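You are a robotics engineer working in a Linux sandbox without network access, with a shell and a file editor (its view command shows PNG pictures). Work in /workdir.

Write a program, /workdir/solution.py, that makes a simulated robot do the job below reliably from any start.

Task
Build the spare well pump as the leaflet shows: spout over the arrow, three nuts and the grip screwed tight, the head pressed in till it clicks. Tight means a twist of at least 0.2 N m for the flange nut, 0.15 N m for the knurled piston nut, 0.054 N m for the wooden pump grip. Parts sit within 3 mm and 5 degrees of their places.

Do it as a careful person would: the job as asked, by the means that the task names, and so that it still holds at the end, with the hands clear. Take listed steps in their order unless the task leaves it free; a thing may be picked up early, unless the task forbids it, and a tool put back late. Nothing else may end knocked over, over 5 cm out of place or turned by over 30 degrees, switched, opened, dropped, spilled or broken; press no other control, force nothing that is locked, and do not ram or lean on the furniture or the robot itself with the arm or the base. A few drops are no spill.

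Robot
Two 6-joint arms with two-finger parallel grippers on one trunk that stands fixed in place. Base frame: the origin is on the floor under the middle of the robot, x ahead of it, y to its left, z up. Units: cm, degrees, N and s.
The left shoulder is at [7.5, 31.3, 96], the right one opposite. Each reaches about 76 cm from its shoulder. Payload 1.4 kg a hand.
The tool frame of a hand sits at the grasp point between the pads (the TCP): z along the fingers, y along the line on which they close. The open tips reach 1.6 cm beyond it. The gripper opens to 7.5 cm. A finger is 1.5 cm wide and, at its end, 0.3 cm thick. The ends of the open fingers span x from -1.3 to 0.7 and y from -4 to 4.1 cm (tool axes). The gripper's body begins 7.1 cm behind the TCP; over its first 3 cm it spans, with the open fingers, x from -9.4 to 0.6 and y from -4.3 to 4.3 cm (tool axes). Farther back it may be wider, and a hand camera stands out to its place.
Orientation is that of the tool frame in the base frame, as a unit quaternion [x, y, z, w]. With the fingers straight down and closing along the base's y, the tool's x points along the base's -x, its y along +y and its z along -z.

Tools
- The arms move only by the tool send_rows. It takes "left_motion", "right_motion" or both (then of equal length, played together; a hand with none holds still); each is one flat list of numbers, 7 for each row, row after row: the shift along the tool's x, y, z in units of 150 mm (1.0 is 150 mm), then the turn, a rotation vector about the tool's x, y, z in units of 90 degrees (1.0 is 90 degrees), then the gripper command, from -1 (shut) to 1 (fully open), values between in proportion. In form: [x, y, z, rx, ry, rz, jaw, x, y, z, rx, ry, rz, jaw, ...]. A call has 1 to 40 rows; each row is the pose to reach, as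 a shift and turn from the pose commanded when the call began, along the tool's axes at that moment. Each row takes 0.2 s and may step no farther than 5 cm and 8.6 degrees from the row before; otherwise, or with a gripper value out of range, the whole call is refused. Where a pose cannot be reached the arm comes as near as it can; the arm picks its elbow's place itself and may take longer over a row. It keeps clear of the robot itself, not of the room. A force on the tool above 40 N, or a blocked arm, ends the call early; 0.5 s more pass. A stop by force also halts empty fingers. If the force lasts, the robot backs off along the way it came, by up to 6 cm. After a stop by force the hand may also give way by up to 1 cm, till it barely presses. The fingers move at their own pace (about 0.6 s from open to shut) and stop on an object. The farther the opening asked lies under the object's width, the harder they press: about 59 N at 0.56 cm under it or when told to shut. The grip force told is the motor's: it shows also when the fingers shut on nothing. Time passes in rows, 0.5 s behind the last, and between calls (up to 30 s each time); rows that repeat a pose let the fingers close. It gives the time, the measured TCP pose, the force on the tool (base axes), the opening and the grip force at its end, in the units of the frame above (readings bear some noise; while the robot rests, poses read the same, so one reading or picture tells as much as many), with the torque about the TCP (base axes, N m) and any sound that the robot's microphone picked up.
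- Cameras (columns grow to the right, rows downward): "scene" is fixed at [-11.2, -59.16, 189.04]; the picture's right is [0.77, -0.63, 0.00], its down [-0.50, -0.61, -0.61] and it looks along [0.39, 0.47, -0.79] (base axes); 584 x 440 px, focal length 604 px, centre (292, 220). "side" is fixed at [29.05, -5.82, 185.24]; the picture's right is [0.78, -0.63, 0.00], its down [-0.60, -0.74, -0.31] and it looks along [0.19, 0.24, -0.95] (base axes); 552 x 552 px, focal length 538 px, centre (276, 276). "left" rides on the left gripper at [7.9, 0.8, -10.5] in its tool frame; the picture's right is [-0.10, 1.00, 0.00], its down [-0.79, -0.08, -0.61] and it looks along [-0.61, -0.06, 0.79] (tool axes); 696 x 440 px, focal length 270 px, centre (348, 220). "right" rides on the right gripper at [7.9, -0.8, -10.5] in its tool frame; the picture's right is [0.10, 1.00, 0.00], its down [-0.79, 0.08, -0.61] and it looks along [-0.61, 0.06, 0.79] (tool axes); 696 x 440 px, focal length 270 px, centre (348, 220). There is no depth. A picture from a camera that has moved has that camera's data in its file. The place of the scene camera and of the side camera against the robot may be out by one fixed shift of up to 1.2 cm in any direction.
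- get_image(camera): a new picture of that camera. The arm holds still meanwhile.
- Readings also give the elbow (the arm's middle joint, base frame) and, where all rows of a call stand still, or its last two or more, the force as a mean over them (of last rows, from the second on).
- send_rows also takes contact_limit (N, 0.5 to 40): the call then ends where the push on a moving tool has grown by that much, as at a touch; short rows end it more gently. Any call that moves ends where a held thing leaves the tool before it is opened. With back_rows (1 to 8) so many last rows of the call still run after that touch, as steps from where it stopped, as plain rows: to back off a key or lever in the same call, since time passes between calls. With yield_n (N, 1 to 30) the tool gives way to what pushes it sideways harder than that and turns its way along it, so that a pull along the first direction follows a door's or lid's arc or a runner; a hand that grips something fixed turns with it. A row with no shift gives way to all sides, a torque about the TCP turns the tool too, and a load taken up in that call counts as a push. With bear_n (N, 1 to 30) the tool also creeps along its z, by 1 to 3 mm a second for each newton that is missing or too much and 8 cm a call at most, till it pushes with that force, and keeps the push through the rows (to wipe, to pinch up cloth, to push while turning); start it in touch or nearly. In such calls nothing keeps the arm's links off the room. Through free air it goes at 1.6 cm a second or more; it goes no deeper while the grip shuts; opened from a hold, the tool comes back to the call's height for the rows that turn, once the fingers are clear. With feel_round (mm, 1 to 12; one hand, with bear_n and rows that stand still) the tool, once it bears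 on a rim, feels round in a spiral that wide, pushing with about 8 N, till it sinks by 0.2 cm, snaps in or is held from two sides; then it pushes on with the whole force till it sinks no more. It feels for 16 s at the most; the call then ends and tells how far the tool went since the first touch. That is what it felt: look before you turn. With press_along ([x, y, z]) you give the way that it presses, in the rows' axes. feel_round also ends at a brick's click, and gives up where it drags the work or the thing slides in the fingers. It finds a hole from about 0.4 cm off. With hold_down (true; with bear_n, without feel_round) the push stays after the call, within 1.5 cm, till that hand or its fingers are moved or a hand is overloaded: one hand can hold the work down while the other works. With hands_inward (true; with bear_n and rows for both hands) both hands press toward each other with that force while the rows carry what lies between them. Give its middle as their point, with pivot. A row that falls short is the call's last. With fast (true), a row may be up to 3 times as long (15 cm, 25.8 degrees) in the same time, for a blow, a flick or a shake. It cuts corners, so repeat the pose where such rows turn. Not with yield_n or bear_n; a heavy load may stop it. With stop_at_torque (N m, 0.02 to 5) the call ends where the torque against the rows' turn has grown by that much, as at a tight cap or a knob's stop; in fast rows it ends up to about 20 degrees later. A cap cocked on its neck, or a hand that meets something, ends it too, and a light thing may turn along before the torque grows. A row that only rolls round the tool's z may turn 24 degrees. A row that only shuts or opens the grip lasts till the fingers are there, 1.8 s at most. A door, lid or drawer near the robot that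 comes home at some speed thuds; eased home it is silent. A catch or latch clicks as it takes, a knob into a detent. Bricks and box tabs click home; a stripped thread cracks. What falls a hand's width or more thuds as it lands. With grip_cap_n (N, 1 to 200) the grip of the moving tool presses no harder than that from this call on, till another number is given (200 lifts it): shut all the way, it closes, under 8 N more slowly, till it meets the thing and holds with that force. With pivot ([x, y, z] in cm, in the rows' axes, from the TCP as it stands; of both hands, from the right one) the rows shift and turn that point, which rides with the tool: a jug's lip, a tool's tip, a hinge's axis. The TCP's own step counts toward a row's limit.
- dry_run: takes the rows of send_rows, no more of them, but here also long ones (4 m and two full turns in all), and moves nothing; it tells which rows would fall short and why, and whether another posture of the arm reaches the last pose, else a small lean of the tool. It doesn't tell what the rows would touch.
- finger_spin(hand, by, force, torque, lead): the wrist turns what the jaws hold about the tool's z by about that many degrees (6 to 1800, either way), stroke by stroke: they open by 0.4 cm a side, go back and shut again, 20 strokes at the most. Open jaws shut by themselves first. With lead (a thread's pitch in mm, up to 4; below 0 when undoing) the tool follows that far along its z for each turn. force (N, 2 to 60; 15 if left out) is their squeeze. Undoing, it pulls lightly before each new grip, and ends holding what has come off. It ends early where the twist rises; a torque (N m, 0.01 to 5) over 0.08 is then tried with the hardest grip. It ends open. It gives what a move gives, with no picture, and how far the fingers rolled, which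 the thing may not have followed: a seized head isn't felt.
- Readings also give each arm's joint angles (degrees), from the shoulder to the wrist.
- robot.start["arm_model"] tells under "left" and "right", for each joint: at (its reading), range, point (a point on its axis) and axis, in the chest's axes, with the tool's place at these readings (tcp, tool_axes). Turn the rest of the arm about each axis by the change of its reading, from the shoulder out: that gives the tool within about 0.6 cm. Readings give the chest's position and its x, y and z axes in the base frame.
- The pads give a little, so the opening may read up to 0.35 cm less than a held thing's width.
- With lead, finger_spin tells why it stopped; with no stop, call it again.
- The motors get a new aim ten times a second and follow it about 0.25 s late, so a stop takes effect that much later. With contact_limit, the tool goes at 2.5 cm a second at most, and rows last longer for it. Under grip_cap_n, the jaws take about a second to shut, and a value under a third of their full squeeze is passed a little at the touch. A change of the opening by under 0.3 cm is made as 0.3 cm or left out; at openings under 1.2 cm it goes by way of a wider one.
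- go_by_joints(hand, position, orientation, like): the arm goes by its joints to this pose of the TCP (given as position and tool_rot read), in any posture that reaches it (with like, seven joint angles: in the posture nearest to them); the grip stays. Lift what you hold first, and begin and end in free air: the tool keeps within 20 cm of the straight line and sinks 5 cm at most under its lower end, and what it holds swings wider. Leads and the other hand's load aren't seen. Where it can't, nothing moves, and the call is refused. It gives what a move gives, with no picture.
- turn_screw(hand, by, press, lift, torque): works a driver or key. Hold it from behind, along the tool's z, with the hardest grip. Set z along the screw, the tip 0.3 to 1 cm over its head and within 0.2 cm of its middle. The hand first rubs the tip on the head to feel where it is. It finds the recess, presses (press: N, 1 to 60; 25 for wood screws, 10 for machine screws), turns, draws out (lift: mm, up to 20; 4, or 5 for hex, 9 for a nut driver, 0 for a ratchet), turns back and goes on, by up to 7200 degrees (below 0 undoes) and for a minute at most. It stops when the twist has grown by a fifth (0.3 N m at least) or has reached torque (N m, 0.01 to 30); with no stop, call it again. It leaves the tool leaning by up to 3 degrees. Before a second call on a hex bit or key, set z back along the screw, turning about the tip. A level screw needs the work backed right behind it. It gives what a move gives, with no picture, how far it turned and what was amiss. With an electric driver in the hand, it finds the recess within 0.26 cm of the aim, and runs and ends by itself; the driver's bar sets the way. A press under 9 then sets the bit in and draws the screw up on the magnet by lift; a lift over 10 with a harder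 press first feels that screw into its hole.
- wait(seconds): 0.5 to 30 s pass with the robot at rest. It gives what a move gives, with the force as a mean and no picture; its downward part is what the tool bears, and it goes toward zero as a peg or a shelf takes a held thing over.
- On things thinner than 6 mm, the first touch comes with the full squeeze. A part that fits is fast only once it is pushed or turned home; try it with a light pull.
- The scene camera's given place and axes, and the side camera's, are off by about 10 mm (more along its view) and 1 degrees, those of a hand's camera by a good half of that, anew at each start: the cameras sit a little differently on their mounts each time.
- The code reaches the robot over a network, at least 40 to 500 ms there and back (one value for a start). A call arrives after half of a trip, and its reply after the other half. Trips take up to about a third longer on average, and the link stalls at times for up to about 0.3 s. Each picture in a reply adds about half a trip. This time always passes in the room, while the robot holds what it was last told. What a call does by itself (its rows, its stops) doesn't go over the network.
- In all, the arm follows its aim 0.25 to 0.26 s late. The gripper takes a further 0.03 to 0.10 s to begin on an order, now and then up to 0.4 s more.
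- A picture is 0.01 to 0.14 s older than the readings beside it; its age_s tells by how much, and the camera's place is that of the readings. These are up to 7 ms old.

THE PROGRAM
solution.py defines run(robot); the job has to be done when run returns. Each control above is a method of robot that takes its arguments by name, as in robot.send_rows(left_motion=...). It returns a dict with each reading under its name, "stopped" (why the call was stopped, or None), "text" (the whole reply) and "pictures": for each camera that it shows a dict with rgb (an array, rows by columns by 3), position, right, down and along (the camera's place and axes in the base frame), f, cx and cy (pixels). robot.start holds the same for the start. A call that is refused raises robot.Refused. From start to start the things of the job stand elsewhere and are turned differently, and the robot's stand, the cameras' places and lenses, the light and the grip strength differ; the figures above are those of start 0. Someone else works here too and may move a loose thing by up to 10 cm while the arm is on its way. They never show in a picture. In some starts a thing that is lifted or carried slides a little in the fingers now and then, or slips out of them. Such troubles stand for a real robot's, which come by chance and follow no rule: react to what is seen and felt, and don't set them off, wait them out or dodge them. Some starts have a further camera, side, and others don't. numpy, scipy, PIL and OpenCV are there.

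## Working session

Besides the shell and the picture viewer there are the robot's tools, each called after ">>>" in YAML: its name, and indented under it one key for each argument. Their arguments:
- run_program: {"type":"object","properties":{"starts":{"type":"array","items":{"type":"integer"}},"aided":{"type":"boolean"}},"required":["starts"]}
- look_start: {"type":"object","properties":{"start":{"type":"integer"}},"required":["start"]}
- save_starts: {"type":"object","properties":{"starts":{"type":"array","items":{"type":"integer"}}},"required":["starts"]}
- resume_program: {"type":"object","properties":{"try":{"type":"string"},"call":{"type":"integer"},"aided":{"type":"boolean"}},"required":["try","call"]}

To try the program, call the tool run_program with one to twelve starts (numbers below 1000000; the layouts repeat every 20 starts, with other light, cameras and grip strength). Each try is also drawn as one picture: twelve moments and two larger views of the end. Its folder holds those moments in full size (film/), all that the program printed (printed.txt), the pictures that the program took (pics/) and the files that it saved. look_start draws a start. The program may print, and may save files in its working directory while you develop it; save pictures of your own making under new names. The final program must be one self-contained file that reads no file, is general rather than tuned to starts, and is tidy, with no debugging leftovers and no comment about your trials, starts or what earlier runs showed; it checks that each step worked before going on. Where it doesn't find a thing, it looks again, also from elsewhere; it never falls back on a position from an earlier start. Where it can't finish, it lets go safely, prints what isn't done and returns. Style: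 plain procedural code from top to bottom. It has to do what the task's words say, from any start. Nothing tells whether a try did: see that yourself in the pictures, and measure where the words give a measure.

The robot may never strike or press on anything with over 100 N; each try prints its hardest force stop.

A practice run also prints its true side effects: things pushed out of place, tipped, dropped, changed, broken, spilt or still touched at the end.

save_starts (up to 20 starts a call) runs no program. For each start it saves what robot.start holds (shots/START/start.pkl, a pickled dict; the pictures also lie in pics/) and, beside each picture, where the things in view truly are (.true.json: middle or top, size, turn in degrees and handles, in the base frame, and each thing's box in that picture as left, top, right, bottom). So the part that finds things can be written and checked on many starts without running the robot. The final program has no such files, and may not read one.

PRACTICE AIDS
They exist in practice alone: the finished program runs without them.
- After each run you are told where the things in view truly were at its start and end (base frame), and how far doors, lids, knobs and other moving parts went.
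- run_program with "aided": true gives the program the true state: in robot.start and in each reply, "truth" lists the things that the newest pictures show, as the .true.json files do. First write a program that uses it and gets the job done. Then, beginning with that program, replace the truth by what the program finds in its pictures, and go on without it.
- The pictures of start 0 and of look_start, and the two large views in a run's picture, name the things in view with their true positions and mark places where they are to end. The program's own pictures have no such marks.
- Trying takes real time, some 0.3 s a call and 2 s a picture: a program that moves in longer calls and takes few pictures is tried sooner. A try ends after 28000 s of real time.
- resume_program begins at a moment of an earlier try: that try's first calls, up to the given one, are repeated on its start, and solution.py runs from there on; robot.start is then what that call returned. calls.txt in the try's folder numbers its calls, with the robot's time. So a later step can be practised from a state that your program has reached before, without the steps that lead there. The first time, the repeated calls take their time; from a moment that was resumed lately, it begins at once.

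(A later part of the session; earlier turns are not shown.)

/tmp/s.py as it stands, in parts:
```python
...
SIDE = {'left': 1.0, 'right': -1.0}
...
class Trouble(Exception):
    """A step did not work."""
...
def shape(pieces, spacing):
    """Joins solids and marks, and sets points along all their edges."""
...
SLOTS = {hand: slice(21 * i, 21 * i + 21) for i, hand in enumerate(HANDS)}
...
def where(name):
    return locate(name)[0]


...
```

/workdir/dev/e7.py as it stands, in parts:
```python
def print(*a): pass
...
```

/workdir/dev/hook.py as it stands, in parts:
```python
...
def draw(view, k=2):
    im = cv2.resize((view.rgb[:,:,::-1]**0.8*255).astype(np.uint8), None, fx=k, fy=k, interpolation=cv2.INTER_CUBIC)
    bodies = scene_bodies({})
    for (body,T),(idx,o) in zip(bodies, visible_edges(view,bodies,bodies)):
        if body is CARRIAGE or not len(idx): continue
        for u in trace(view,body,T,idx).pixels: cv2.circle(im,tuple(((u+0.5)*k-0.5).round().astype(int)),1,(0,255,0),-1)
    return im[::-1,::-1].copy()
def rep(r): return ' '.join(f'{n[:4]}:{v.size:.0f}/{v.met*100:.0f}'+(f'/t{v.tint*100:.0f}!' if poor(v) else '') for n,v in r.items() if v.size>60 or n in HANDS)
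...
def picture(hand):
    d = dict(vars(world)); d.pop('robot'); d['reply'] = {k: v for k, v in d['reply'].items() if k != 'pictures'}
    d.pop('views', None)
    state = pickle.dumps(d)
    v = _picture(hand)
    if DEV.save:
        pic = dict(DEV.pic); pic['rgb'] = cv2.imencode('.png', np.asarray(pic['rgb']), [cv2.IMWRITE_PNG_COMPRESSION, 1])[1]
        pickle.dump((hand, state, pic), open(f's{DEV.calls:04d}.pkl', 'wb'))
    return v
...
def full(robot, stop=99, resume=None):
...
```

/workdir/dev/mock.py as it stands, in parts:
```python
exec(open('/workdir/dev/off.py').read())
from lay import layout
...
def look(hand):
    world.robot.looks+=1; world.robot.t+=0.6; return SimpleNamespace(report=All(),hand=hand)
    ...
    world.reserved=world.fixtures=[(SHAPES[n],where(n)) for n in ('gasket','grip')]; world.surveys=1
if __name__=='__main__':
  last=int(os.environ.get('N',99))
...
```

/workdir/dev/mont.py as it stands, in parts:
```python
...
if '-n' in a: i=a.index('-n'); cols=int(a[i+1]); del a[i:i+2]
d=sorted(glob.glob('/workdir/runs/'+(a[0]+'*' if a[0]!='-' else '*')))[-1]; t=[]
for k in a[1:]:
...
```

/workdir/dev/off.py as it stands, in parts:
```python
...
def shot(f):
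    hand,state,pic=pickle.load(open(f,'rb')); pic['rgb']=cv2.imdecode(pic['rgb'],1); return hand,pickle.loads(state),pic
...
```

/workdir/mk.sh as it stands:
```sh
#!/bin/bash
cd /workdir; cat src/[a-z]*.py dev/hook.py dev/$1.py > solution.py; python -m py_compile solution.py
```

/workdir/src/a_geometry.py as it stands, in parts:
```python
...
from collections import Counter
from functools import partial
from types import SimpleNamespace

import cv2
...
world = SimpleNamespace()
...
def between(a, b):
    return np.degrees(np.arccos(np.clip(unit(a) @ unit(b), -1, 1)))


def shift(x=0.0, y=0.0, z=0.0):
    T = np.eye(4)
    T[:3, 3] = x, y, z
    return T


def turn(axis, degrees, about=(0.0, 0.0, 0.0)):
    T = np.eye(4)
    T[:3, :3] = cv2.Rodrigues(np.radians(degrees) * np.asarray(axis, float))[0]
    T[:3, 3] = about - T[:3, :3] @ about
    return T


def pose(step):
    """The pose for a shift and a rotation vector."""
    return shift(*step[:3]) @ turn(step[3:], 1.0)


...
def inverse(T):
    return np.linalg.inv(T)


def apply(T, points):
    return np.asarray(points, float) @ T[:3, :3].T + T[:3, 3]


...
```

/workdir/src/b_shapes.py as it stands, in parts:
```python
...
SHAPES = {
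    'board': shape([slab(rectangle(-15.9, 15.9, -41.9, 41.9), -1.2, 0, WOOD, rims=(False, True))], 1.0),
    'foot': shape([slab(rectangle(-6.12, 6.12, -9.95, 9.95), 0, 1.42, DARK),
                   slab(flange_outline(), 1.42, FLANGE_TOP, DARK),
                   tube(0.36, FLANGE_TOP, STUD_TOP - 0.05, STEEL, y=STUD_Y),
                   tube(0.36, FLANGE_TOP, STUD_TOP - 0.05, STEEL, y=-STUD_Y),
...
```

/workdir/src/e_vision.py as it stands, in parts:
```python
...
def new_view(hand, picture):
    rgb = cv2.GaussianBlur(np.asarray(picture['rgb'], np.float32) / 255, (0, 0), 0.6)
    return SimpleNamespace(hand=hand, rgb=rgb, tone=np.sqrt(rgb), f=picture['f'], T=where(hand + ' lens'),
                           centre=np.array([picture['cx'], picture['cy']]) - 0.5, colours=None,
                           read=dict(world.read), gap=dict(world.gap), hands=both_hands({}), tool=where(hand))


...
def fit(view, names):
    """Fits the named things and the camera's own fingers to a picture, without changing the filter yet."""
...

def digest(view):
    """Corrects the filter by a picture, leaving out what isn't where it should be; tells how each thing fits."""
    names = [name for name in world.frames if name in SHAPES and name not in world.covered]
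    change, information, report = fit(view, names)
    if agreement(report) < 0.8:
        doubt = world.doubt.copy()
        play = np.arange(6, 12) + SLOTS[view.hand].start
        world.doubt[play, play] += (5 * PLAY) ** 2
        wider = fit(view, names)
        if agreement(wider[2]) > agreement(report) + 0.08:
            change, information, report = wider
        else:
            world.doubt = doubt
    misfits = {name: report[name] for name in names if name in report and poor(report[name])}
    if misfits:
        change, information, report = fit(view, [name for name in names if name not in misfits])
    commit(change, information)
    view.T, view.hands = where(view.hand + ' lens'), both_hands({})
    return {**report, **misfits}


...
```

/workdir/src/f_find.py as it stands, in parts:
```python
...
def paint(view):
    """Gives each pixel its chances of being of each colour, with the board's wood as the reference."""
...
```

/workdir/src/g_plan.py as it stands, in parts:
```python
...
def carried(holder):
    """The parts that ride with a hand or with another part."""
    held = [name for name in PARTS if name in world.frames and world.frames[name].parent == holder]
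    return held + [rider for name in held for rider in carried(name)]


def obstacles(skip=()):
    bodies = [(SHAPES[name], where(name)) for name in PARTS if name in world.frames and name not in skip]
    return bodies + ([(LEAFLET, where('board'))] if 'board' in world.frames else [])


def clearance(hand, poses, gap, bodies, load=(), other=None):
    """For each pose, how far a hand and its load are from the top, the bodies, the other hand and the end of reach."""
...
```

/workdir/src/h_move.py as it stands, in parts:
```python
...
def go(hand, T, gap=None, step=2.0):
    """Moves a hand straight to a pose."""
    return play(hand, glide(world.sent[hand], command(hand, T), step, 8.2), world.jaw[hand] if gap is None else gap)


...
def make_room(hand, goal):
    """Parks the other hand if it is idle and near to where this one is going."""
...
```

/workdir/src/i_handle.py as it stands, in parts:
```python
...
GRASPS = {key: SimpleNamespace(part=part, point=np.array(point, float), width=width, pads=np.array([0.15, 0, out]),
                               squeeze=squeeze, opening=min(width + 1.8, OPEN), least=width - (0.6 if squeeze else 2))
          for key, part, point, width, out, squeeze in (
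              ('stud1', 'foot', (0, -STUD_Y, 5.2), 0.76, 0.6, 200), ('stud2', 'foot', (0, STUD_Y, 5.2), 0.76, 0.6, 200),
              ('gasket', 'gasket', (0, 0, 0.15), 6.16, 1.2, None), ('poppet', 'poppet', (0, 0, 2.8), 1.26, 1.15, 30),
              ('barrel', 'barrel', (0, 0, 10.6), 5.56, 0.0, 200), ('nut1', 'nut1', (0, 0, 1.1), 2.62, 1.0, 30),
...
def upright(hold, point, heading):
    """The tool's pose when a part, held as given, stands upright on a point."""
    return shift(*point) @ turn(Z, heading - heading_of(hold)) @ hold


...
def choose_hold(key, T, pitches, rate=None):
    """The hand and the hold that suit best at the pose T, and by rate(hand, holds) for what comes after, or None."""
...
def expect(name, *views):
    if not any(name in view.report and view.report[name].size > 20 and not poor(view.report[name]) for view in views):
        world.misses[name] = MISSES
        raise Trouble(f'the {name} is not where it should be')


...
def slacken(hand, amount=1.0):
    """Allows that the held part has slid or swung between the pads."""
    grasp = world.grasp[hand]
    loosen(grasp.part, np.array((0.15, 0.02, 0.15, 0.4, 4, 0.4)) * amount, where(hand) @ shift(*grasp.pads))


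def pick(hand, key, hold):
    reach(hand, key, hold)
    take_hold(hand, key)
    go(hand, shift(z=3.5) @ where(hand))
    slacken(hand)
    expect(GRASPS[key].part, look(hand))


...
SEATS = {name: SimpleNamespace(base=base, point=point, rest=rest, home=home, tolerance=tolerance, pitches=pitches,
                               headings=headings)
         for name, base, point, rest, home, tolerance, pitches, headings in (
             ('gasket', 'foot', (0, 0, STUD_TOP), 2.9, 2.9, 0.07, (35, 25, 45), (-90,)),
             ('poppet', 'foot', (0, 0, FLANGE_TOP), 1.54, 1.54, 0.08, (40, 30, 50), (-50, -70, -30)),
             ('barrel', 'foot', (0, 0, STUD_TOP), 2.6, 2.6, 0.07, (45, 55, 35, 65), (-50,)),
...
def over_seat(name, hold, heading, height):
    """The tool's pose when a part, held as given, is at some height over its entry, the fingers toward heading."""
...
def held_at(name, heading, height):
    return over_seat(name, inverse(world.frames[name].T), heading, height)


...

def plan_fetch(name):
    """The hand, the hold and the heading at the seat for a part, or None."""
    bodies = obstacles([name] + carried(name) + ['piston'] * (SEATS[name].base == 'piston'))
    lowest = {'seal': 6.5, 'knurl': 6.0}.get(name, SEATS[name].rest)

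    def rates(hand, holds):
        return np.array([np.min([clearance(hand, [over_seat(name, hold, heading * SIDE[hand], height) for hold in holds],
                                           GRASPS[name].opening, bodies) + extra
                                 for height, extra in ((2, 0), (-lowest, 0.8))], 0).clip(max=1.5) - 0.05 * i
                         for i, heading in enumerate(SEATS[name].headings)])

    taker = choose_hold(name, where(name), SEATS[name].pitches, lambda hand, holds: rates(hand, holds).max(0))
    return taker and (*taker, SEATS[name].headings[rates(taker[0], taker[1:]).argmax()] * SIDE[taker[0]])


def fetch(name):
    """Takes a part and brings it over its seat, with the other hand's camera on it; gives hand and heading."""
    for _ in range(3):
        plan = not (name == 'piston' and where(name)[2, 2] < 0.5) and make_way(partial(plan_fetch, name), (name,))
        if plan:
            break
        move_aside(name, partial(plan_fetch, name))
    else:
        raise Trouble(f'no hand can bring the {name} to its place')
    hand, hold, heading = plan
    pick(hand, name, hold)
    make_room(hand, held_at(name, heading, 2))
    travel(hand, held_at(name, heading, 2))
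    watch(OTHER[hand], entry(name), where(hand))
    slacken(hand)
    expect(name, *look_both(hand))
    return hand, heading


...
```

View /workdir/v/a.png

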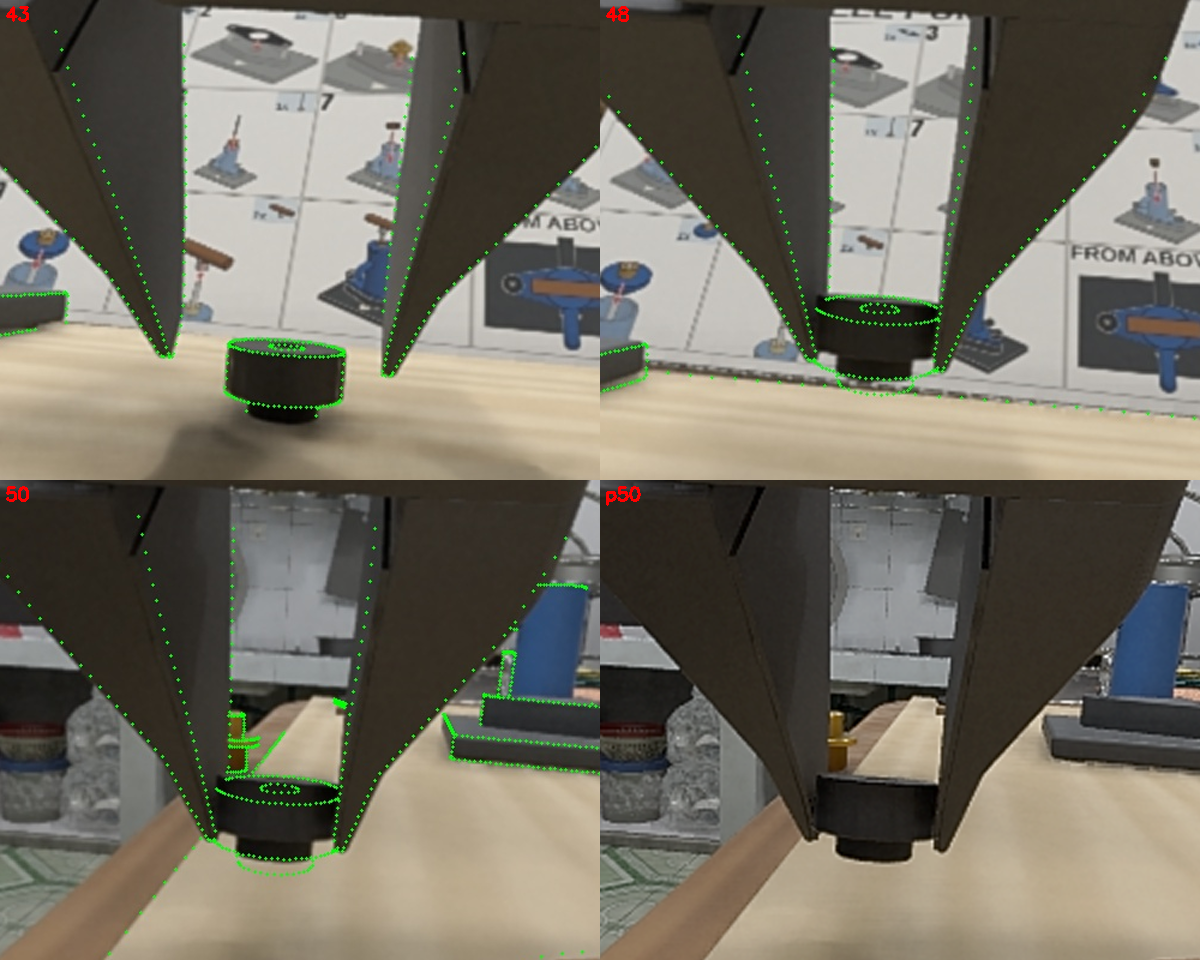

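```bash
cd /workdir; python - <<'E'
s=open('src/e_vision.py').read()
s=s.replace('''def digest(view):
    """Corrects the filter by a picture, leaving out what isn't where it should be; tells how each thing fits."""
    names = [name for name in world.frames if name in SHAPES and name not in world.covered]
    change, information, report = fit(view, names)
''','''def find_in_fingers(view, grasp, met):
    """Tries other ways in which a held part may have slid or swung between the pads, and keeps the best."""
    frame, doubt = world.frames[grasp.part], world.doubt.copy()
    start, best = frame.T, (met + 0.05, frame.T, doubt)
    world.doubt = doubt.copy()
    slacken(view.hand, 1.5)
    down = inverse(where(view.hand))[:3, 2] * -1
    for slide, swing in product((0, 0.5, 1.1, -0.4), (0, -14, 14, -28, 28)):
        frame.T = shift(*slide * down * (1, 0, 1)) @ turn(Y, swing, grasp.pads) @ start
        change, _, report = fit(view, [grasp.part])
        if grasp.part in report and report[grasp.part].size > 60 and report[grasp.part].met > best[0]:
            best = report[grasp.part].met, frame.T @ pose(change[SLOTS[grasp.part]]), world.doubt
    frame.T, world.doubt = best[1:]


def digest(view):
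    """Corrects the filter by a picture, leaving out what isn't where it should be; tells how each thing fits."""
    names = [name for name in world.frames if name in SHAPES and name not in world.covered]
    change, information, report = fit(view, names)
    grasp = world.grasp.get(view.hand)
    if grasp and grasp.part in report and report[grasp.part].met < 0.8:
        find_in_fingers(view, grasp, report[grasp.part].met)
        change, information, report = fit(view, names)
''')
open('src/e_vision.py','w').write(s)
s=open('src/a_geometry.py').read()
s=s.replace("from functools import partial\n","from functools import partial\nfrom itertools import product\n")
open('src/a_geometry.py','w').write(s)
E
cat > dev/t_shot.py <<'E'
exec(open('/workdir/dev/off.py').read())
def reshot(run,n):
    d=sorted(glob.glob(f'/workdir/runs/{run}*'))[-1]
    hand,st,pic=shot(f'{d}/s{int(n):04d}.pkl'); vars(world).update(st)
    world.grasp={h:(GRASPS[g] if isinstance(g,str) else g) for h,g in getattr(world,'grasp',{}).items()}
    v=new_view(hand,pic); paint(v); return v
if __name__=='__main__':
  ims=[]
  for n in sys.argv[2:]:
    v=reshot(sys.argv[1],n); t0=time.time(); r=digest(v); print(n,f'{time.time()-t0:.1f}s',rep(r))
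    for h,g in world.grasp.items(): print('   ',h,g.part,'tilt',round(between(where(g.part)[:3,2],Z),1),apply(world.frames[g.part].T,g.point)-g.pads)
    ims.append(draw(v)[100:700,400:1000])
  cv2.imwrite('/workdir/v/a.png',np.hstack(ims))
E
python - <<'E'
s=open('/workdir/dev/hook.py').read()
s=s.replace("    d.pop('views', None)\n","    d.pop('views', None); d.pop('done', None)\n")
open('/workdir/dev/hook.py','w').write(s)
E
cd dev; python t_shot.py 047_start13 48 50 2>&1 | tail
```

```text
48 2.2s board:292/1.00/0.96 foot:1110/0.62/0.83 knurl:146/0.98/0.99 piston:585/0.99/0.64 nut1:215/0.80/0.80 nut2:444/1.00/0.74 right:120/0.94/0.84
    right nut1 tilt 17.3 [ 0.11 -0.01  0.03]
50 2.2s board:381/0.97/1.00 foot:550/0.95/0.93 grip:402/0.81/0.35 barrel:26/0.68/0.67 gasket:11/0.91/0.83 nut1:205/0.93/0.79 nut2:403/0.99/0.74 poppet:55/0.93/0.81 right:120/1.00/0.71
    right nut1 tilt 7.9 [-0.09  0.02 -0.18]
```

```bash
cd /workdir; python - <<'E'
s=open('src/i_handle.py').read()
s=s.replace('''    slacken(hand)
    expect(name, look(hand))
    hold = upright(inverse''','''    slacken(hand)
    look(hand)
    hold = upright(inverse''')
s=s.replace('''    pick(hand, name, hold)
    make_room(hand, held_at(name, heading, 2))
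''','''    pick(hand, name, hold)
    if room_at_seat(name, hand, [inverse(world.frames[name].T)], heading)[0] < 0:
        raise Trouble(f'the {name} has swung too far in the fingers')
    make_room(hand, held_at(name, heading, 2))
''')
a=s.index("def plan_fetch"); b=s.index("    taker = choose_hold(name, where(name), SEATS[name].pitches, lambda")
s=s[:a]+'''def room_at_seat(name, hand, holds, heading):
    """For each hold on a part, how free the hand is over the seat and where it lets go."""
    bodies = obstacles([name] + carried(name) + ['piston'] * (SEATS[name].base == 'piston'))
    lowest = {'seal': 6.5, 'knurl': 6.0}.get(name, SEATS[name].rest)
    return np.min([clearance(hand, [over_seat(name, hold, heading, height) for hold in holds], GRASPS[name].opening, bodies)
                   + extra for height, extra in ((2, 0), (-lowest, 0.8))], 0)


def plan_fetch(name):
    """The hand, the hold and the heading at the seat for a part, or None."""
    def rates(hand, holds):
        return np.array([room_at_seat(name, hand, holds, heading * SIDE[hand]).clip(max=1.5) - 0.05 * i
                         for i, heading in enumerate(SEATS[name].headings)])

'''+s[b:]
open('src/i_handle.py','w').write(s)
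E
cat > dev/x6.py <<'E'
def run(robot): full(robot)
E
./mk.sh x6; cd dev; OMP_NUM_THREADS=1 python mock.py 9 15
```

```text
9 ok pist(48,-21) foot [51.5   2.31] 179 t815 calls 321 looks 195 cpu 31
15 ok nut1(50,22) nut2(60,34) Dl Dl Dl foot [53.84  5.05] -173 t937 calls 369 looks 215 cpu 38
```

>>> run_program:
  starts: [1,9,15,13]
  aided: true

```text
start 1: the program ran to its end; ended at 351 s after 221 calls; force stops 1, the hardest at 41 N; side effects: none; picture: runs/048_start1/film.png
truly, at the start (base frame, cm): pump foot middle [53.6, 2.0, 76.4], turned -90.0 degrees; rubber gasket middle [37.0, 31.0, 74.1], turned -90.0 degrees; brass poppet middle [46.6, 19.7, 74.8], turned -60.0 degrees; pump barrel middle [50.4, 31.0, 79.4], turned -90.0 degrees; pump piston middle [43.6, -35.5, 81.4], turned 82.0 degrees; leather seal middle [61.3, -24.3, 73.9], turned -168.0 degrees; flange nut middle [43.6, 12.4, 74.0], turned -70.0 degrees; flange nut middle [36.2, 2.9, 74.0], turned 74.0 degrees; knurled piston nut middle [41.3, -11.0, 74.5], turned 5.0 degrees; pump head middle [51.0, -32.0, 74.6], turned -90.0 degrees; wooden pump grip middle [38.0, -30.0, 75.1], turned -90.0 degrees; pump board middle [47.0, 2.0, 73.2], turned -90.0 degrees
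truly, at the end (base frame, cm): pump foot middle [53.7, 1.9, 76.4], turned -90.0 degrees; rubber gasket middle [53.0, 1.8, 76.9], turned 90.0 degrees; brass poppet middle [46.6, 19.6, 74.8], turned -60.0 degrees; pump barrel middle [50.4, 30.9, 79.4], turned -90.0 degrees; pump piston middle [43.6, -35.6, 81.4], turned 82.0 degrees; leather seal middle [61.3, -24.4, 73.9], turned -168.0 degrees; flange nut middle [43.6, 12.3, 74.0], turned -70.0 degrees; flange nut middle [36.2, 2.8, 74.0], turned 74.0 degrees; knurled piston nut middle [41.3, -11.1, 74.5], turned 5.0 degrees; pump head middle [51.0, -32.1, 74.6], turned -90.0 degrees; wooden pump grip middle [38.0, -30.1, 75.1], turned -90.0 degrees
While trying to lay the gasket on: the gasket is not where it should be.
While trying to lay the gasket on: the gasket is not where it should be.
While trying to lay the gasket on: the gasket is not where it should be.
While trying to lay the gasket on: the gasket is not where it should be.
While trying to lay the gasket on: the gasket is not where it should be.
While trying to lay the gasket on: the gasket is not where it should be.
Not done: lay the gasket on; put the poppet in; set the barrel on; put the first flange nut on; put the second flange nut on; tighten the flange nuts; put the piston in; put the seal on; put the knurled nut on; tighten the knurled nut; press the head in; screw the grip on.
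t 351 calls 221 real 699

start 9: the program ran to its end; ended at 269 s after 233 calls; force stops 0; side effects: spare pump gasket is still touched; picture: runs/048_start9/film.png
truly, at the start (base frame, cm): pump foot middle [52.2, 2.3, 76.4], turned -91.0 degrees; rubber gasket middle [35.9, 31.4, 74.1], turned -91.0 degrees; brass poppet middle [33.1, 13.6, 74.8], turned 76.0 degrees; pump barrel middle [49.3, 31.3, 79.4], turned -91.0 degrees; pump piston middle [47.1, -51.4, 73.2], turned -166.0 degrees; leather seal middle [36.2, -37.5, 73.9], turned 178.0 degrees; flange nut middle [37.4, 7.9, 74.0], turned 10.0 degrees; flange nut middle [39.8, -7.1, 74.0], turned -121.0 degrees; knurled piston nut middle [27.6, -15.8, 73.3], turned 134.0 degrees; pump head middle [49.2, -31.7, 74.6], turned -91.0 degrees; wooden pump grip middle [36.3, -29.6, 75.1], turned -91.0 degrees; pump board middle [45.6, 2.3, 73.2], turned -91.0 degrees
truly, at the end (base frame, cm): pump foot middle [52.2, 2.0, 76.4], turned -91.0 degrees; rubber gasket middle [28.1, 37.3, 94.8], turned 174.0 degrees; brass poppet middle [33.1, 13.4, 74.8], turned 76.0 degrees; pump barrel middle [49.3, 31.1, 79.4], turned -91.0 degrees; pump piston middle [47.1, -51.4, 73.2], turned -166.0 degrees; leather seal middle [36.2, -37.7, 73.9], turned 178.0 degrees; flange nut middle [37.5, 7.7, 74.0], turned 10.0 degrees; flange nut middle [39.8, -7.3, 74.0], turned -121.0 degrees; knurled piston nut middle [27.6, -15.8, 73.3], turned 134.0 degrees; pump head middle [49.2, -31.9, 74.6], turned -91.0 degrees; wooden pump grip middle [36.3, -29.8, 75.1], turned -91.0 degrees
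While trying to lay the gasket on: the gasket does not go in.
While trying to lay the gasket on: there is no place to set the gasket down.
While trying to lay the gasket on: there is no place to set the gasket down.
While trying to lay the gasket on: there is no place to set the gasket down.
While trying to lay the gasket on: there is no place to set the gasket down.
While trying to lay the gasket on: there is no place to set the gasket down.
While clearing the hands: there is no place to set the gasket down.
Not done: lay the gasket on; put the poppet in; set the barrel on; put the first flange nut on; put the second flange nut on; tighten the flange nuts; put the piston in; put the seal on; put the knurled nut on; tighten the knurled nut; press the head in; screw the grip on.
t 269 calls 233 real 773

start 15: the program ran to its end; ended at 448 s after 307 calls; force stops 0; side effects: none; picture: runs/048_start15/film.png
truly, at the start (base frame, cm): pump foot middle [68.6, 17.0, 76.4], turned -90.0 degrees; rubber gasket middle [52.0, 46.0, 74.1], turned -90.0 degrees; brass poppet middle [54.6, 27.5, 74.8], turned 8.0 degrees; pump barrel middle [65.4, 46.0, 79.4], turned -90.0 degrees; pump piston middle [47.8, -21.9, 81.4], turned -37.0 degrees; leather seal middle [68.5, -25.8, 73.6], turned -172.0 degrees; flange nut middle [52.7, 14.7, 74.0], turned 115.0 degrees; flange nut middle [56.5, 9.6, 74.0], turned -150.0 degrees; knurled piston nut middle [43.0, 31.0, 73.2], turned 93.0 degrees; pump head middle [66.0, -17.0, 74.6], turned -90.0 degrees; wooden pump grip middle [53.0, -15.0, 75.1], turned -90.0 degrees
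truly, at the end (base frame, cm): pump foot middle [52.7, 5.0, 76.4], turned -87.0 degrees; rubber gasket middle [52.2, 3.7, 79.7], turned 93.0 degrees; brass poppet middle [53.7, 21.6, 74.8], turned -8.0 degrees; pump barrel middle [65.3, 45.9, 79.4], turned -90.0 degrees; pump piston middle [47.7, -22.0, 81.4], turned -36.0 degrees; leather seal middle [68.5, -25.9, 73.5], turned -171.0 degrees; flange nut middle [49.2, 31.2, 74.0], turned 174.0 degrees; flange nut middle [64.3, 28.7, 74.0], turned -143.0 degrees; knurled piston nut middle [43.0, 31.0, 73.2], turned 93.0 degrees; pump head middle [65.9, -17.1, 74.6], turned -90.0 degrees; wooden pump grip middle [52.9, -15.1, 75.1], turned -90.0 degrees
While trying to lay the gasket on: the gasket does not sit right.
While trying to lay the gasket on: the gasket is not where it should be.
While trying to lay the gasket on: the gasket is out of reach.
While trying to lay the gasket on: the gasket is not where it should be.
While trying to lay the gasket on: the gasket is not to be seen.
While trying to lay the gasket on: the gasket is out of reach.
Not done: lay the gasket on; put the poppet in; set the barrel on; put the first flange nut on; put the second flange nut on; tighten the flange nuts; put the piston in; put the seal on; put the knurled nut on; tighten the knurled nut; press the head in; screw the grip on.
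t 448 calls 307 real 848

start 13: the program ran to its end; ended at 89 s after 50 calls; force stops 0; side effects: spare pump nut1 is still touched; picture: runs/048_start13/film.png
truly, at the start (base frame, cm): pump foot middle [56.7, 13.8, 76.4], turned -5.0 degrees; rubber gasket middle [41.8, 32.5, 74.1], turned -91.0 degrees; brass poppet middle [33.3, 7.0, 73.6], turned 146.0 degrees; pump barrel middle [55.1, 32.4, 79.4], turned -91.0 degrees; pump piston middle [62.7, -20.1, 81.4], turned -2.0 degrees; leather seal middle [35.7, -29.6, 73.9], turned 178.0 degrees; flange nut middle [42.9, -5.4, 74.0], turned 159.0 degrees; flange nut middle [52.7, -4.3, 74.0], turned -22.0 degrees; knurled piston nut middle [64.2, -31.1, 74.5], turned -77.0 degrees; pump head middle [55.2, -30.6, 74.6], turned -91.0 degrees; wooden pump grip middle [42.2, -28.5, 75.1], turned -91.0 degrees; pump board middle [51.5, 3.4, 73.2], turned -91.0 degrees
truly, at the end (base frame, cm): pump foot middle [56.7, 13.8, 76.4], turned -5.0 degrees; rubber gasket middle [41.8, 32.5, 74.1], turned -91.0 degrees; brass poppet middle [33.3, 7.0, 73.6], turned 146.0 degrees; pump barrel middle [55.1, 32.4, 79.4], turned -91.0 degrees; pump piston middle [62.7, -20.1, 81.4], turned -2.0 degrees; leather seal middle [35.7, -29.6, 73.9], turned 178.0 degrees; flange nut middle [51.7, -17.2, 74.0], turned 113.0 degrees; flange nut middle [27.7, -37.8, 99.7], turned -13.0 degrees; knurled piston nut middle [64.2, -31.1, 74.5], turned -77.0 degrees; pump head middle [55.2, -30.6, 74.6], turned -91.0 degrees; wooden pump grip middle [42.2, -28.5, 75.1], turned -91.0 degrees
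While trying to bring the foot within reach: there is no place to set the nut1 down.
While trying to bring the foot within reach: there is no place to set the nut1 down.
While trying to bring the foot within reach: there is no place to set the nut1 down.
While trying to bring the foot within reach: there is no place to set the nut1 down.
While trying to bring the foot within reach: there is no place to set the nut1 down.
While trying to bring the foot within reach: there is no place to set the nut1 down.
While clearing the hands: there is no place to set the nut1 down.
Not done: bring the foot within reach; lay the gasket on; put the poppet in; set the barrel on; put the first flange nut on; put the second flange nut on; tighten the flange nuts; put the piston in; put the seal on; put the knurled nut on; tighten the knurled nut; press the head in; screw the grip on.
t 89 calls 50 real 159
```

```bash
cd /workdir; for s in 1 9 15; do echo "--- $s"; awk '/>>>> lay the gasket/{f=1} f{print} /!!!!/{if(f)exit}' runs/048_start$s/log.txt | grep -E "look|>>|!!|stopped" | sed -e 's/  */ /g' -e 's/dT\[[^]]*\]//' -e 's/\(boar\|head\|grip\|nut1\|nut2\|seal\|knur\|pist\|popp\|barr\):[^ ]* //g' | cut -c1-170 | tail -22; done
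```

```text
--- 1
#49 look l  gask:863/92 left:243/100 foot:1314/46/t97! | gasket d[-0.01 0.04 -0.02] off[-0.02 0.03 0.35] tilt0.2
#51 look r  gask:529/86 foot:1354/76 righ:296/100 | gasket d[ 0.01 -0.14 0.03] off[-0.07 -0.14 -0.51] tilt0.9
#52 look l  gask:279/53 left:229/100 foot:1773/49/t99! | gasket d[ 0. 0.6 -0.87] off[-0.07 0.46 -1.38] tilt28.3
#54 look r  foot:1388/75 righ:296/98 gask:439/13/t86! | gasket d[ 0. -0. 0.] off[-0.22 0.43 0.5 ] tilt1.8
#55 look l  gask:286/57 foot:1518/69 left:229/100 | gasket d[ 0.21 0.3 -0.11] off[-0.01 0.73 0.38] tilt2.2
#64 look r  foot:1343/75 righ:296/97 gask:468/24/t71! | gasket d[-0. -0. 0.] off[-0.12 0.18 -0.09] tilt1.4
#65 look l  gask:636/65 foot:1355/71 left:252/96 | gasket d[0.03 0.88 0.45] off[-0.1 1.05 0.36] tilt14.1
#74 look r  foot:1350/76 righ:296/97 gask:547/34/t84! | gasket d[-0. -0. 0.] off[ 0. 0.72 -0.37] tilt1.7
#75 look l  gask:923/72 foot:1341/61 left:238/98 | gasket d[0.12 0.53 0.53] off[0.12 1.24 0.17] tilt7.4
#84 look r  foot:1343/76 righ:296/98 gask:519/38/t89! | gasket d[-0.01 -0. -0. ] off[-0.05 0.89 -0.29] tilt2.2
#85 look l  gask:384/69 left:259/89 foot:1856/50/t95! | gasket d[ 0.16 -0.78 0.75] off[0.1 0.11 0.46] tilt21.3
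#94 look r  gask:296/57 foot:1335/67 righ:296/98 | gasket d[-0.02 0.01 -0.01] off[0.01 0.17 0.02] tilt1.8
#95 look l  gask:504/84 foot:1568/64 left:242/95 | gasket d[0.04 0.75 0. ] off[0.05 0.91 0.02] tilt13.4
#104 look r  foot:1304/66 righ:296/98 gask:444/33/t75! | gasket d[-0.01 -0. -0. ] off[-0.01 0.63 -0.33] tilt1.7
#105 look l  gask:407/95 left:251/91 foot:1784/49/t96! | gasket d[0.03 0.11 0.64] off[0.01 0.75 0.31] tilt0.9
#107 look r  foot:1254/58 righ:296/98 gask:405/23/t74! | gasket d[-0.01 -0. -0. ] off[-0.06 0.68 -0.49] tilt0.5
#108 look l  gask:409/88 left:251/92 foot:1785/47/t79! | gasket d[0.01 0.04 0.07] off[-0.05 0.72 -0.42] tilt0.4
#109 t142 l n6 (54.32 2.76 78.36 h-85.6 p44.9 r-0.4) lag[-0.73 2.46 2.03] [3.8 2.9 1.9] F[1.2, 3.3, 4.1] T[0.02, 0.0, 0.04] g5.88/36.8 stopped in row 5 (left hand): the f
#112 look r  foot:1367/63 righ:296/98 gask:550/18/t79! |
#113 look l  foot:1337/75 left:264/90 gask:725/48/t53! |
>> expect gasket 550/0.18/0.79 725/0.48/0.53
!!!! Trouble('the gasket is not where it should be') ['lay_in', 'expect']
--- 9
#158 look l  gask:1011/54 foot:815/84 left:288/100 | gasket d[ 0.03 -0.03 -0. ] off[-0. 1.05 -0.27] tilt2.0
#167 look r  foot:1340/68 righ:254/90 gask:498/34/t74! | gasket d[-0. -0. -0.] off[-0. 1.04 -0.28] tilt2.0
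#168 look l  gask:1011/54 foot:815/80 left:288/100 | gasket d[ 0.02 -0.01 -0. ] off[-0. 1.04 -0.28] tilt2.0
#170 look r  foot:1340/66 righ:254/87 gask:497/38/t92! | gasket d[-0. -0. -0.] off[-0. 1.04 -0.29] tilt2.0
#171 look l  gask:1009/55 foot:815/85 left:288/100 | gasket d[ 0.02 -0.02 -0.01] off[ 0. 1.04 -0.3 ] tilt2.0
#173 look r  foot:1342/52 righ:254/89 gask:513/39/t92! | gasket d[-0. -0. 0.] off[ 0. 1.03 -0.3 ] tilt2.0
#174 look l  gask:1008/55 foot:816/82 left:288/100 | gasket d[ 0.01 -0.02 -0. ] off[ 0. 1.03 -0.3 ] tilt2.0
#183 look r  foot:1342/52 righ:254/92 gask:498/32/t75! | gasket d[-0. -0. 0.] off[ 0.01 1.02 -0.31] tilt2.0
#184 look l  gask:1008/55 foot:821/83 left:288/100 | gasket d[ 0.01 -0.01 -0. ] off[ 0.01 1.02 -0.32] tilt2.0
#193 look r  foot:1337/53 righ:254/90 gask:498/33/t75! | gasket d[-0. -0. 0.] off[ 0.01 1.01 -0.33] tilt2.0
#194 look l  gask:1008/55 foot:822/82 left:288/100 | gasket d[ 0.01 -0.02 -0.01] off[ 0.01 1.02 -0.33] tilt2.0
#203 look r  foot:1330/53 righ:254/91 gask:497/33/t75! | gasket d[-0. -0. 0.] off[ 0.01 0.99 -0.34] tilt2.0
#204 look l  gask:1008/55 foot:830/80 left:288/100 | gasket d[ 0. -0.01 -0. ] off[ 0. 0.99 -0.35] tilt2.0
#213 look r  foot:1354/56 righ:254/89 gask:426/34/t78! | gasket d[-0. -0. 0.] off[0.03 0.87 0.13] tilt1.6
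#214 look l  gask:1001/53 foot:763/88 left:288/100 | gasket d[ 0.03 0.26 -0.07] off[0.07 1.13 0.06] tilt0.6
#223 look r  foot:1358/52 righ:254/94 gask:407/32/t78! | gasket d[-0. -0. 0.] off[0.08 1.12 0.1 ] tilt0.6
#224 look l  gask:1002/54 foot:763/89 left:288/100 | gasket d[0.01 0. 0.01] off[0.08 1.12 0.11] tilt0.7
#226 look r  foot:1359/52 righ:254/93 gask:342/37/t79! | gasket d[-0. -0. 0.] off[0.06 1.12 0.12] tilt0.7
#227 look l  gask:1004/55 foot:763/89 left:288/100 | gasket d[0. 0. 0.] off[0.06 1.12 0.12] tilt0.9
#229 look r  foot:1361/52 righ:254/91 gask:345/34/t80! | gasket d[-0. -0. 0.] off[0.06 1.11 0.13] tilt0.9
#230 look l  gask:1004/54 foot:763/89 left:288/100 | gasket d[0. 0.01 0.01] off[0.07 1.11 0.14] tilt0.9
!!!! Trouble('the gasket does not go in') ['lay_in', 'bring_in', 'enter']
--- 15
#146 look r  foot:1495/84 gask:350/81 righ:251/95 | gasket d[-0. -0.01 0.01] off[0.01 0.02 0.38] tilt0.5
#147 look l  foot:1006/83 gask:1138/87 left:267/97 | gasket d[-0.04 0.01 -0.01] off[-0.02 0.03 0.36] tilt0.4
#149 look r  foot:1463/85 gask:512/86 righ:251/97 | gasket d[-0. -0.09 0.03] off[-0.01 -0.05 -0.65] tilt2.0
#150 look l  foot:1001/86 gask:1225/50 left:264/100 | gasket d[-0.03 0.67 0.47] off[-0.04 0.62 -0.18] tilt3.0
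#152 look r  foot:1486/84 gask:350/83 righ:251/97 | gasket d[-0.01 -0.08 -0.41] off[-0.04 0.06 0.38] tilt1.8
#153 look l  foot:954/85 gask:1232/58 left:264/99 | gasket d[0.04 0.1 0.42] off[-0. 0.16 0.8 ] tilt0.7
#160 look r  foot:1496/84 righ:251/98 gask:320/43/t93! | gasket d[ 0. -0. -0.] off[0. 0.01 0.37] tilt0.2
#161 look l  foot:950/82 gask:1274/63 left:269/97 | gasket d[0.06 0.39 0.06] off[0.07 0.39 0.43] tilt2.1
#167 look r  foot:1496/84 righ:251/95 gask:316/45/t94! | gasket d[-0. -0. -0.] off[0. 0.03 0.37] tilt0.1
#168 look l  foot:910/74 gask:1289/54 left:265/100 | gasket d[0.03 0.24 0.05] off[0.04 0.26 0.41] tilt1.9
#177 look r  foot:1496/84 gask:312/57 righ:251/98 | gasket d[-0.01 -0.03 -0.02] off[ 0.01 -0.13 0.34] tilt0.4
#178 look l  foot:902/82 gask:1292/56 left:255/88 | gasket d[-0.07 0.21 0.12] off[-0.06 0.08 0.46] tilt2.2
#187 look r  foot:1488/85 gask:338/63 righ:251/97 | gasket d[-0.02 -0.02 -0.03] off[-0.04 -0.15 0.31] tilt0.3
#188 look l  foot:1715/61 left:237/90 gask:419/41/t82! | gasket d[0.02 0.03 0.09] off[-0.02 -0.12 0.4 ] tilt24.2
#197 look r  foot:1477/85 gask:318/85 righ:251/100 | gasket d[-0.01 -0.08 -0. ] off[-0.08 -0.06 0.3 ] tilt1.8
#198 look l  foot:1708/76 gask:269/99 left:282/89 | gasket d[-0.03 -0.41 -0.99] off[-0.1 -0.47 -0.69] tilt3.1
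#200 look r  foot:1463/85 righ:251/100 gask:378/35/t67! | gasket d[-0.01 0. -0. ] off[ 0.16 -0.34 -0.35] tilt1.1
#201 look l  foot:1659/83 gask:281/98 left:289/94 | gasket d[-0.02 -0.12 -0.31] off[ 0.14 -0.45 -0.66] tilt1.0
#205 look r  foot:1373/84 righ:251/100 gask:659/41/t27! |
#206 look l  foot:1381/78 gask:349/68 left:295/97 |
>> expect gasket 659/0.41/0.27 349/0.68/0.55
!!!! Trouble('the gasket does not sit right') ['lay_in']
```

```bash
cd /workdir; grep -n -E "look l.*gask" runs/048_start1/log.txt | head -3 | cut -c1-60; grep -h -E ">> reach right grip" -A3 runs/04*_start1/log.txt | head; python dev/mont.py 048_start1 p34 p37 -s 0.5 -n 2 2>&1 | tail -1; grep -n get_image runs/048_start1/calls.txt | head -16 | tr '\n' ' ' | cut -c1-900
```

```text
48:#22 look l dT[-0.   -0.34 -0.12  0.28  0.17 -0.27] boar:5
51:#24 look l dT[ 0.05  0.04 -0.02 -0.03  0.1   0.21] boar:4
56:#29 look l dT[ 0.03 -0.02  0.01  0.03  0.08 -0.06] boar:3
ValueError: 34 is not in list
4:4 7.0 s get_image 6:6 9.8 s get_image 8:8 12.5 s get_image 10:10 15.8 s get_image 13:13 21.4 s get_image 15:15 23.7 s get_image 17:17 26.1 s get_image 19:19 29.4 s get_image 22:22 45.5 s get_image 24:24 47.0 s get_image 29:29 51.3 s get_image 34:34 62.7 s get_image 35:35 63.3 s get_image 39:39 66.5 s get_image 40:40 67.0 s get_image 42:42 68.4 s get_image 
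```

```bash
cd /workdir; python dev/mont.py 048_start1 22 29 35 34 -s 0.55 -n 2; cp v/a.png v/b.png; python - <<'E'
import cv2
im=cv2.imread('/workdir/runs/047_start13/o0050.jpg'); im2=cv2.imread('/workdir/runs/047_start13/o0038.jpg')
b=cv2.imread('/workdir/v/b.png'); row=cv2.resize(cv2.hconcat([im,im2]),(b.shape[1],b.shape[0]//2),interpolation=cv2.INTER_AREA)
cv2.imwrite('/workdir/v/a.png',cv2.vconcat([b,row]))
E
```

```text
[ WARN:0@0.054] global loadsave.cpp:275 findDecoder imread_('/workdir/runs/048_start15/o0035.jpg'): can't open/read file: check file path/integrity
Traceback (most recent call last):
  File "/workdir/dev/mont.py", line 19, in <module>
    im=cv2.resize(im,None,fx=sc,fy=sc,interpolation=cv2.INTER_AREA if sc<1 else cv2.INTER_CUBIC)
cv2.error: OpenCV(4.12.0) /io/opencv/modules/imgproc/src/resize.cpp:4208: error: (-215:Assertion failed) !ssize.empty() in function 'resize'
```

View /workdir/v/a.png

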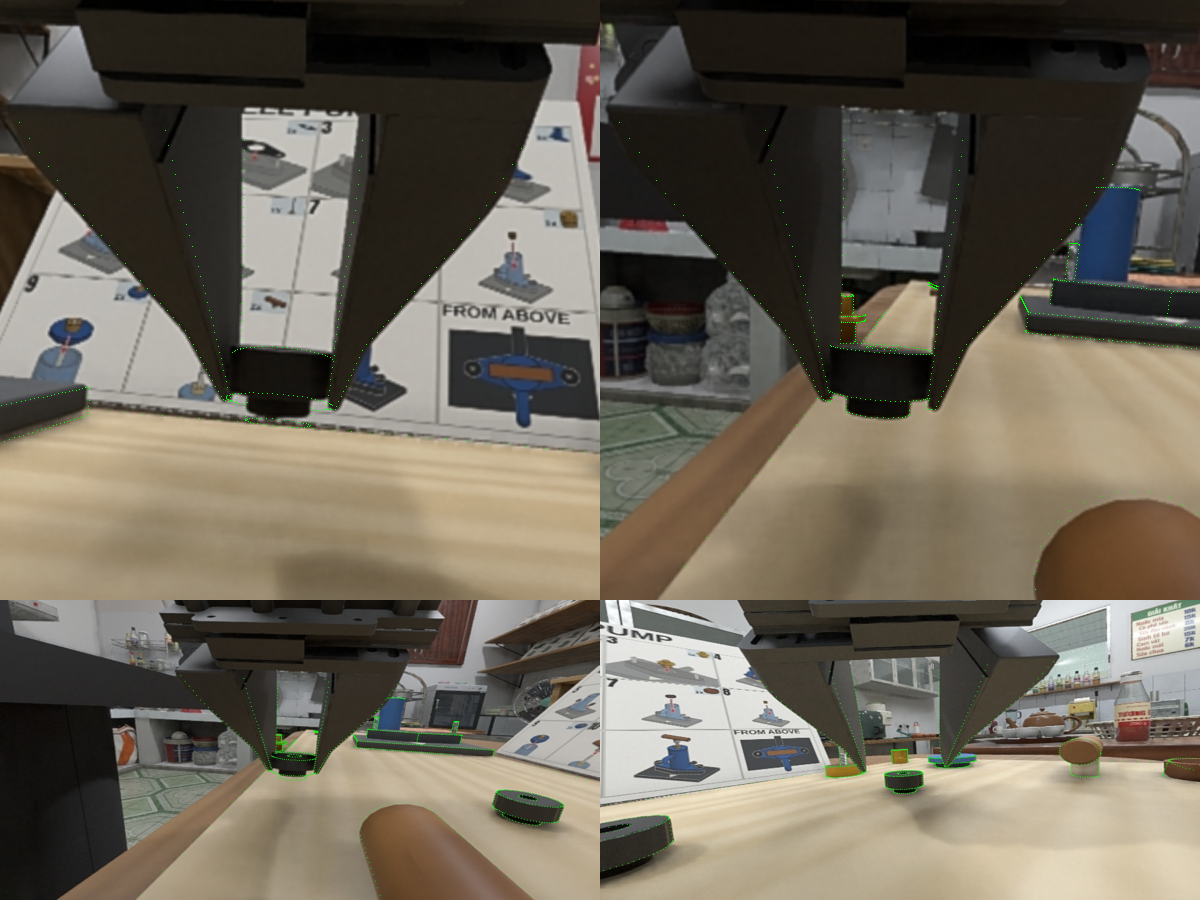

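```bash
cd /workdir; sed -i "s#^d=sorted(glob.glob('/workdir/runs/'+(a\[0\]+'\*' if a\[0\]!='-' else '\*')))\[-1\]#d=(glob.glob('/workdir/runs/'+a[0]) or sorted(glob.glob('/workdir/runs/'+a[0]+'*')))[-1]#" dev/mont.py; sed -i "s#d=sorted(glob.glob(f'/workdir/runs/{run}\*'))\[-1\]#d=(glob.glob(f'/workdir/runs/{run}') or sorted(glob.glob(f'/workdir/runs/{run}*')))[-1]#" dev/t_shot.py; cat > lg.sh <<'E'
#!/bin/bash
# lg.sh pattern run
grep -E "${1:-.}" /workdir/runs/$2/log.txt | sed -e 's/ F\[.*\] g/ g/' -e 's/  */ /g' -e 's/dT\[[^]]*\]//' | cut -c1-${W:-260}
E
python dev/mont.py 048_start1 22 29 49 51 -s 0.55 -n 2
```

```text
(no output)
```

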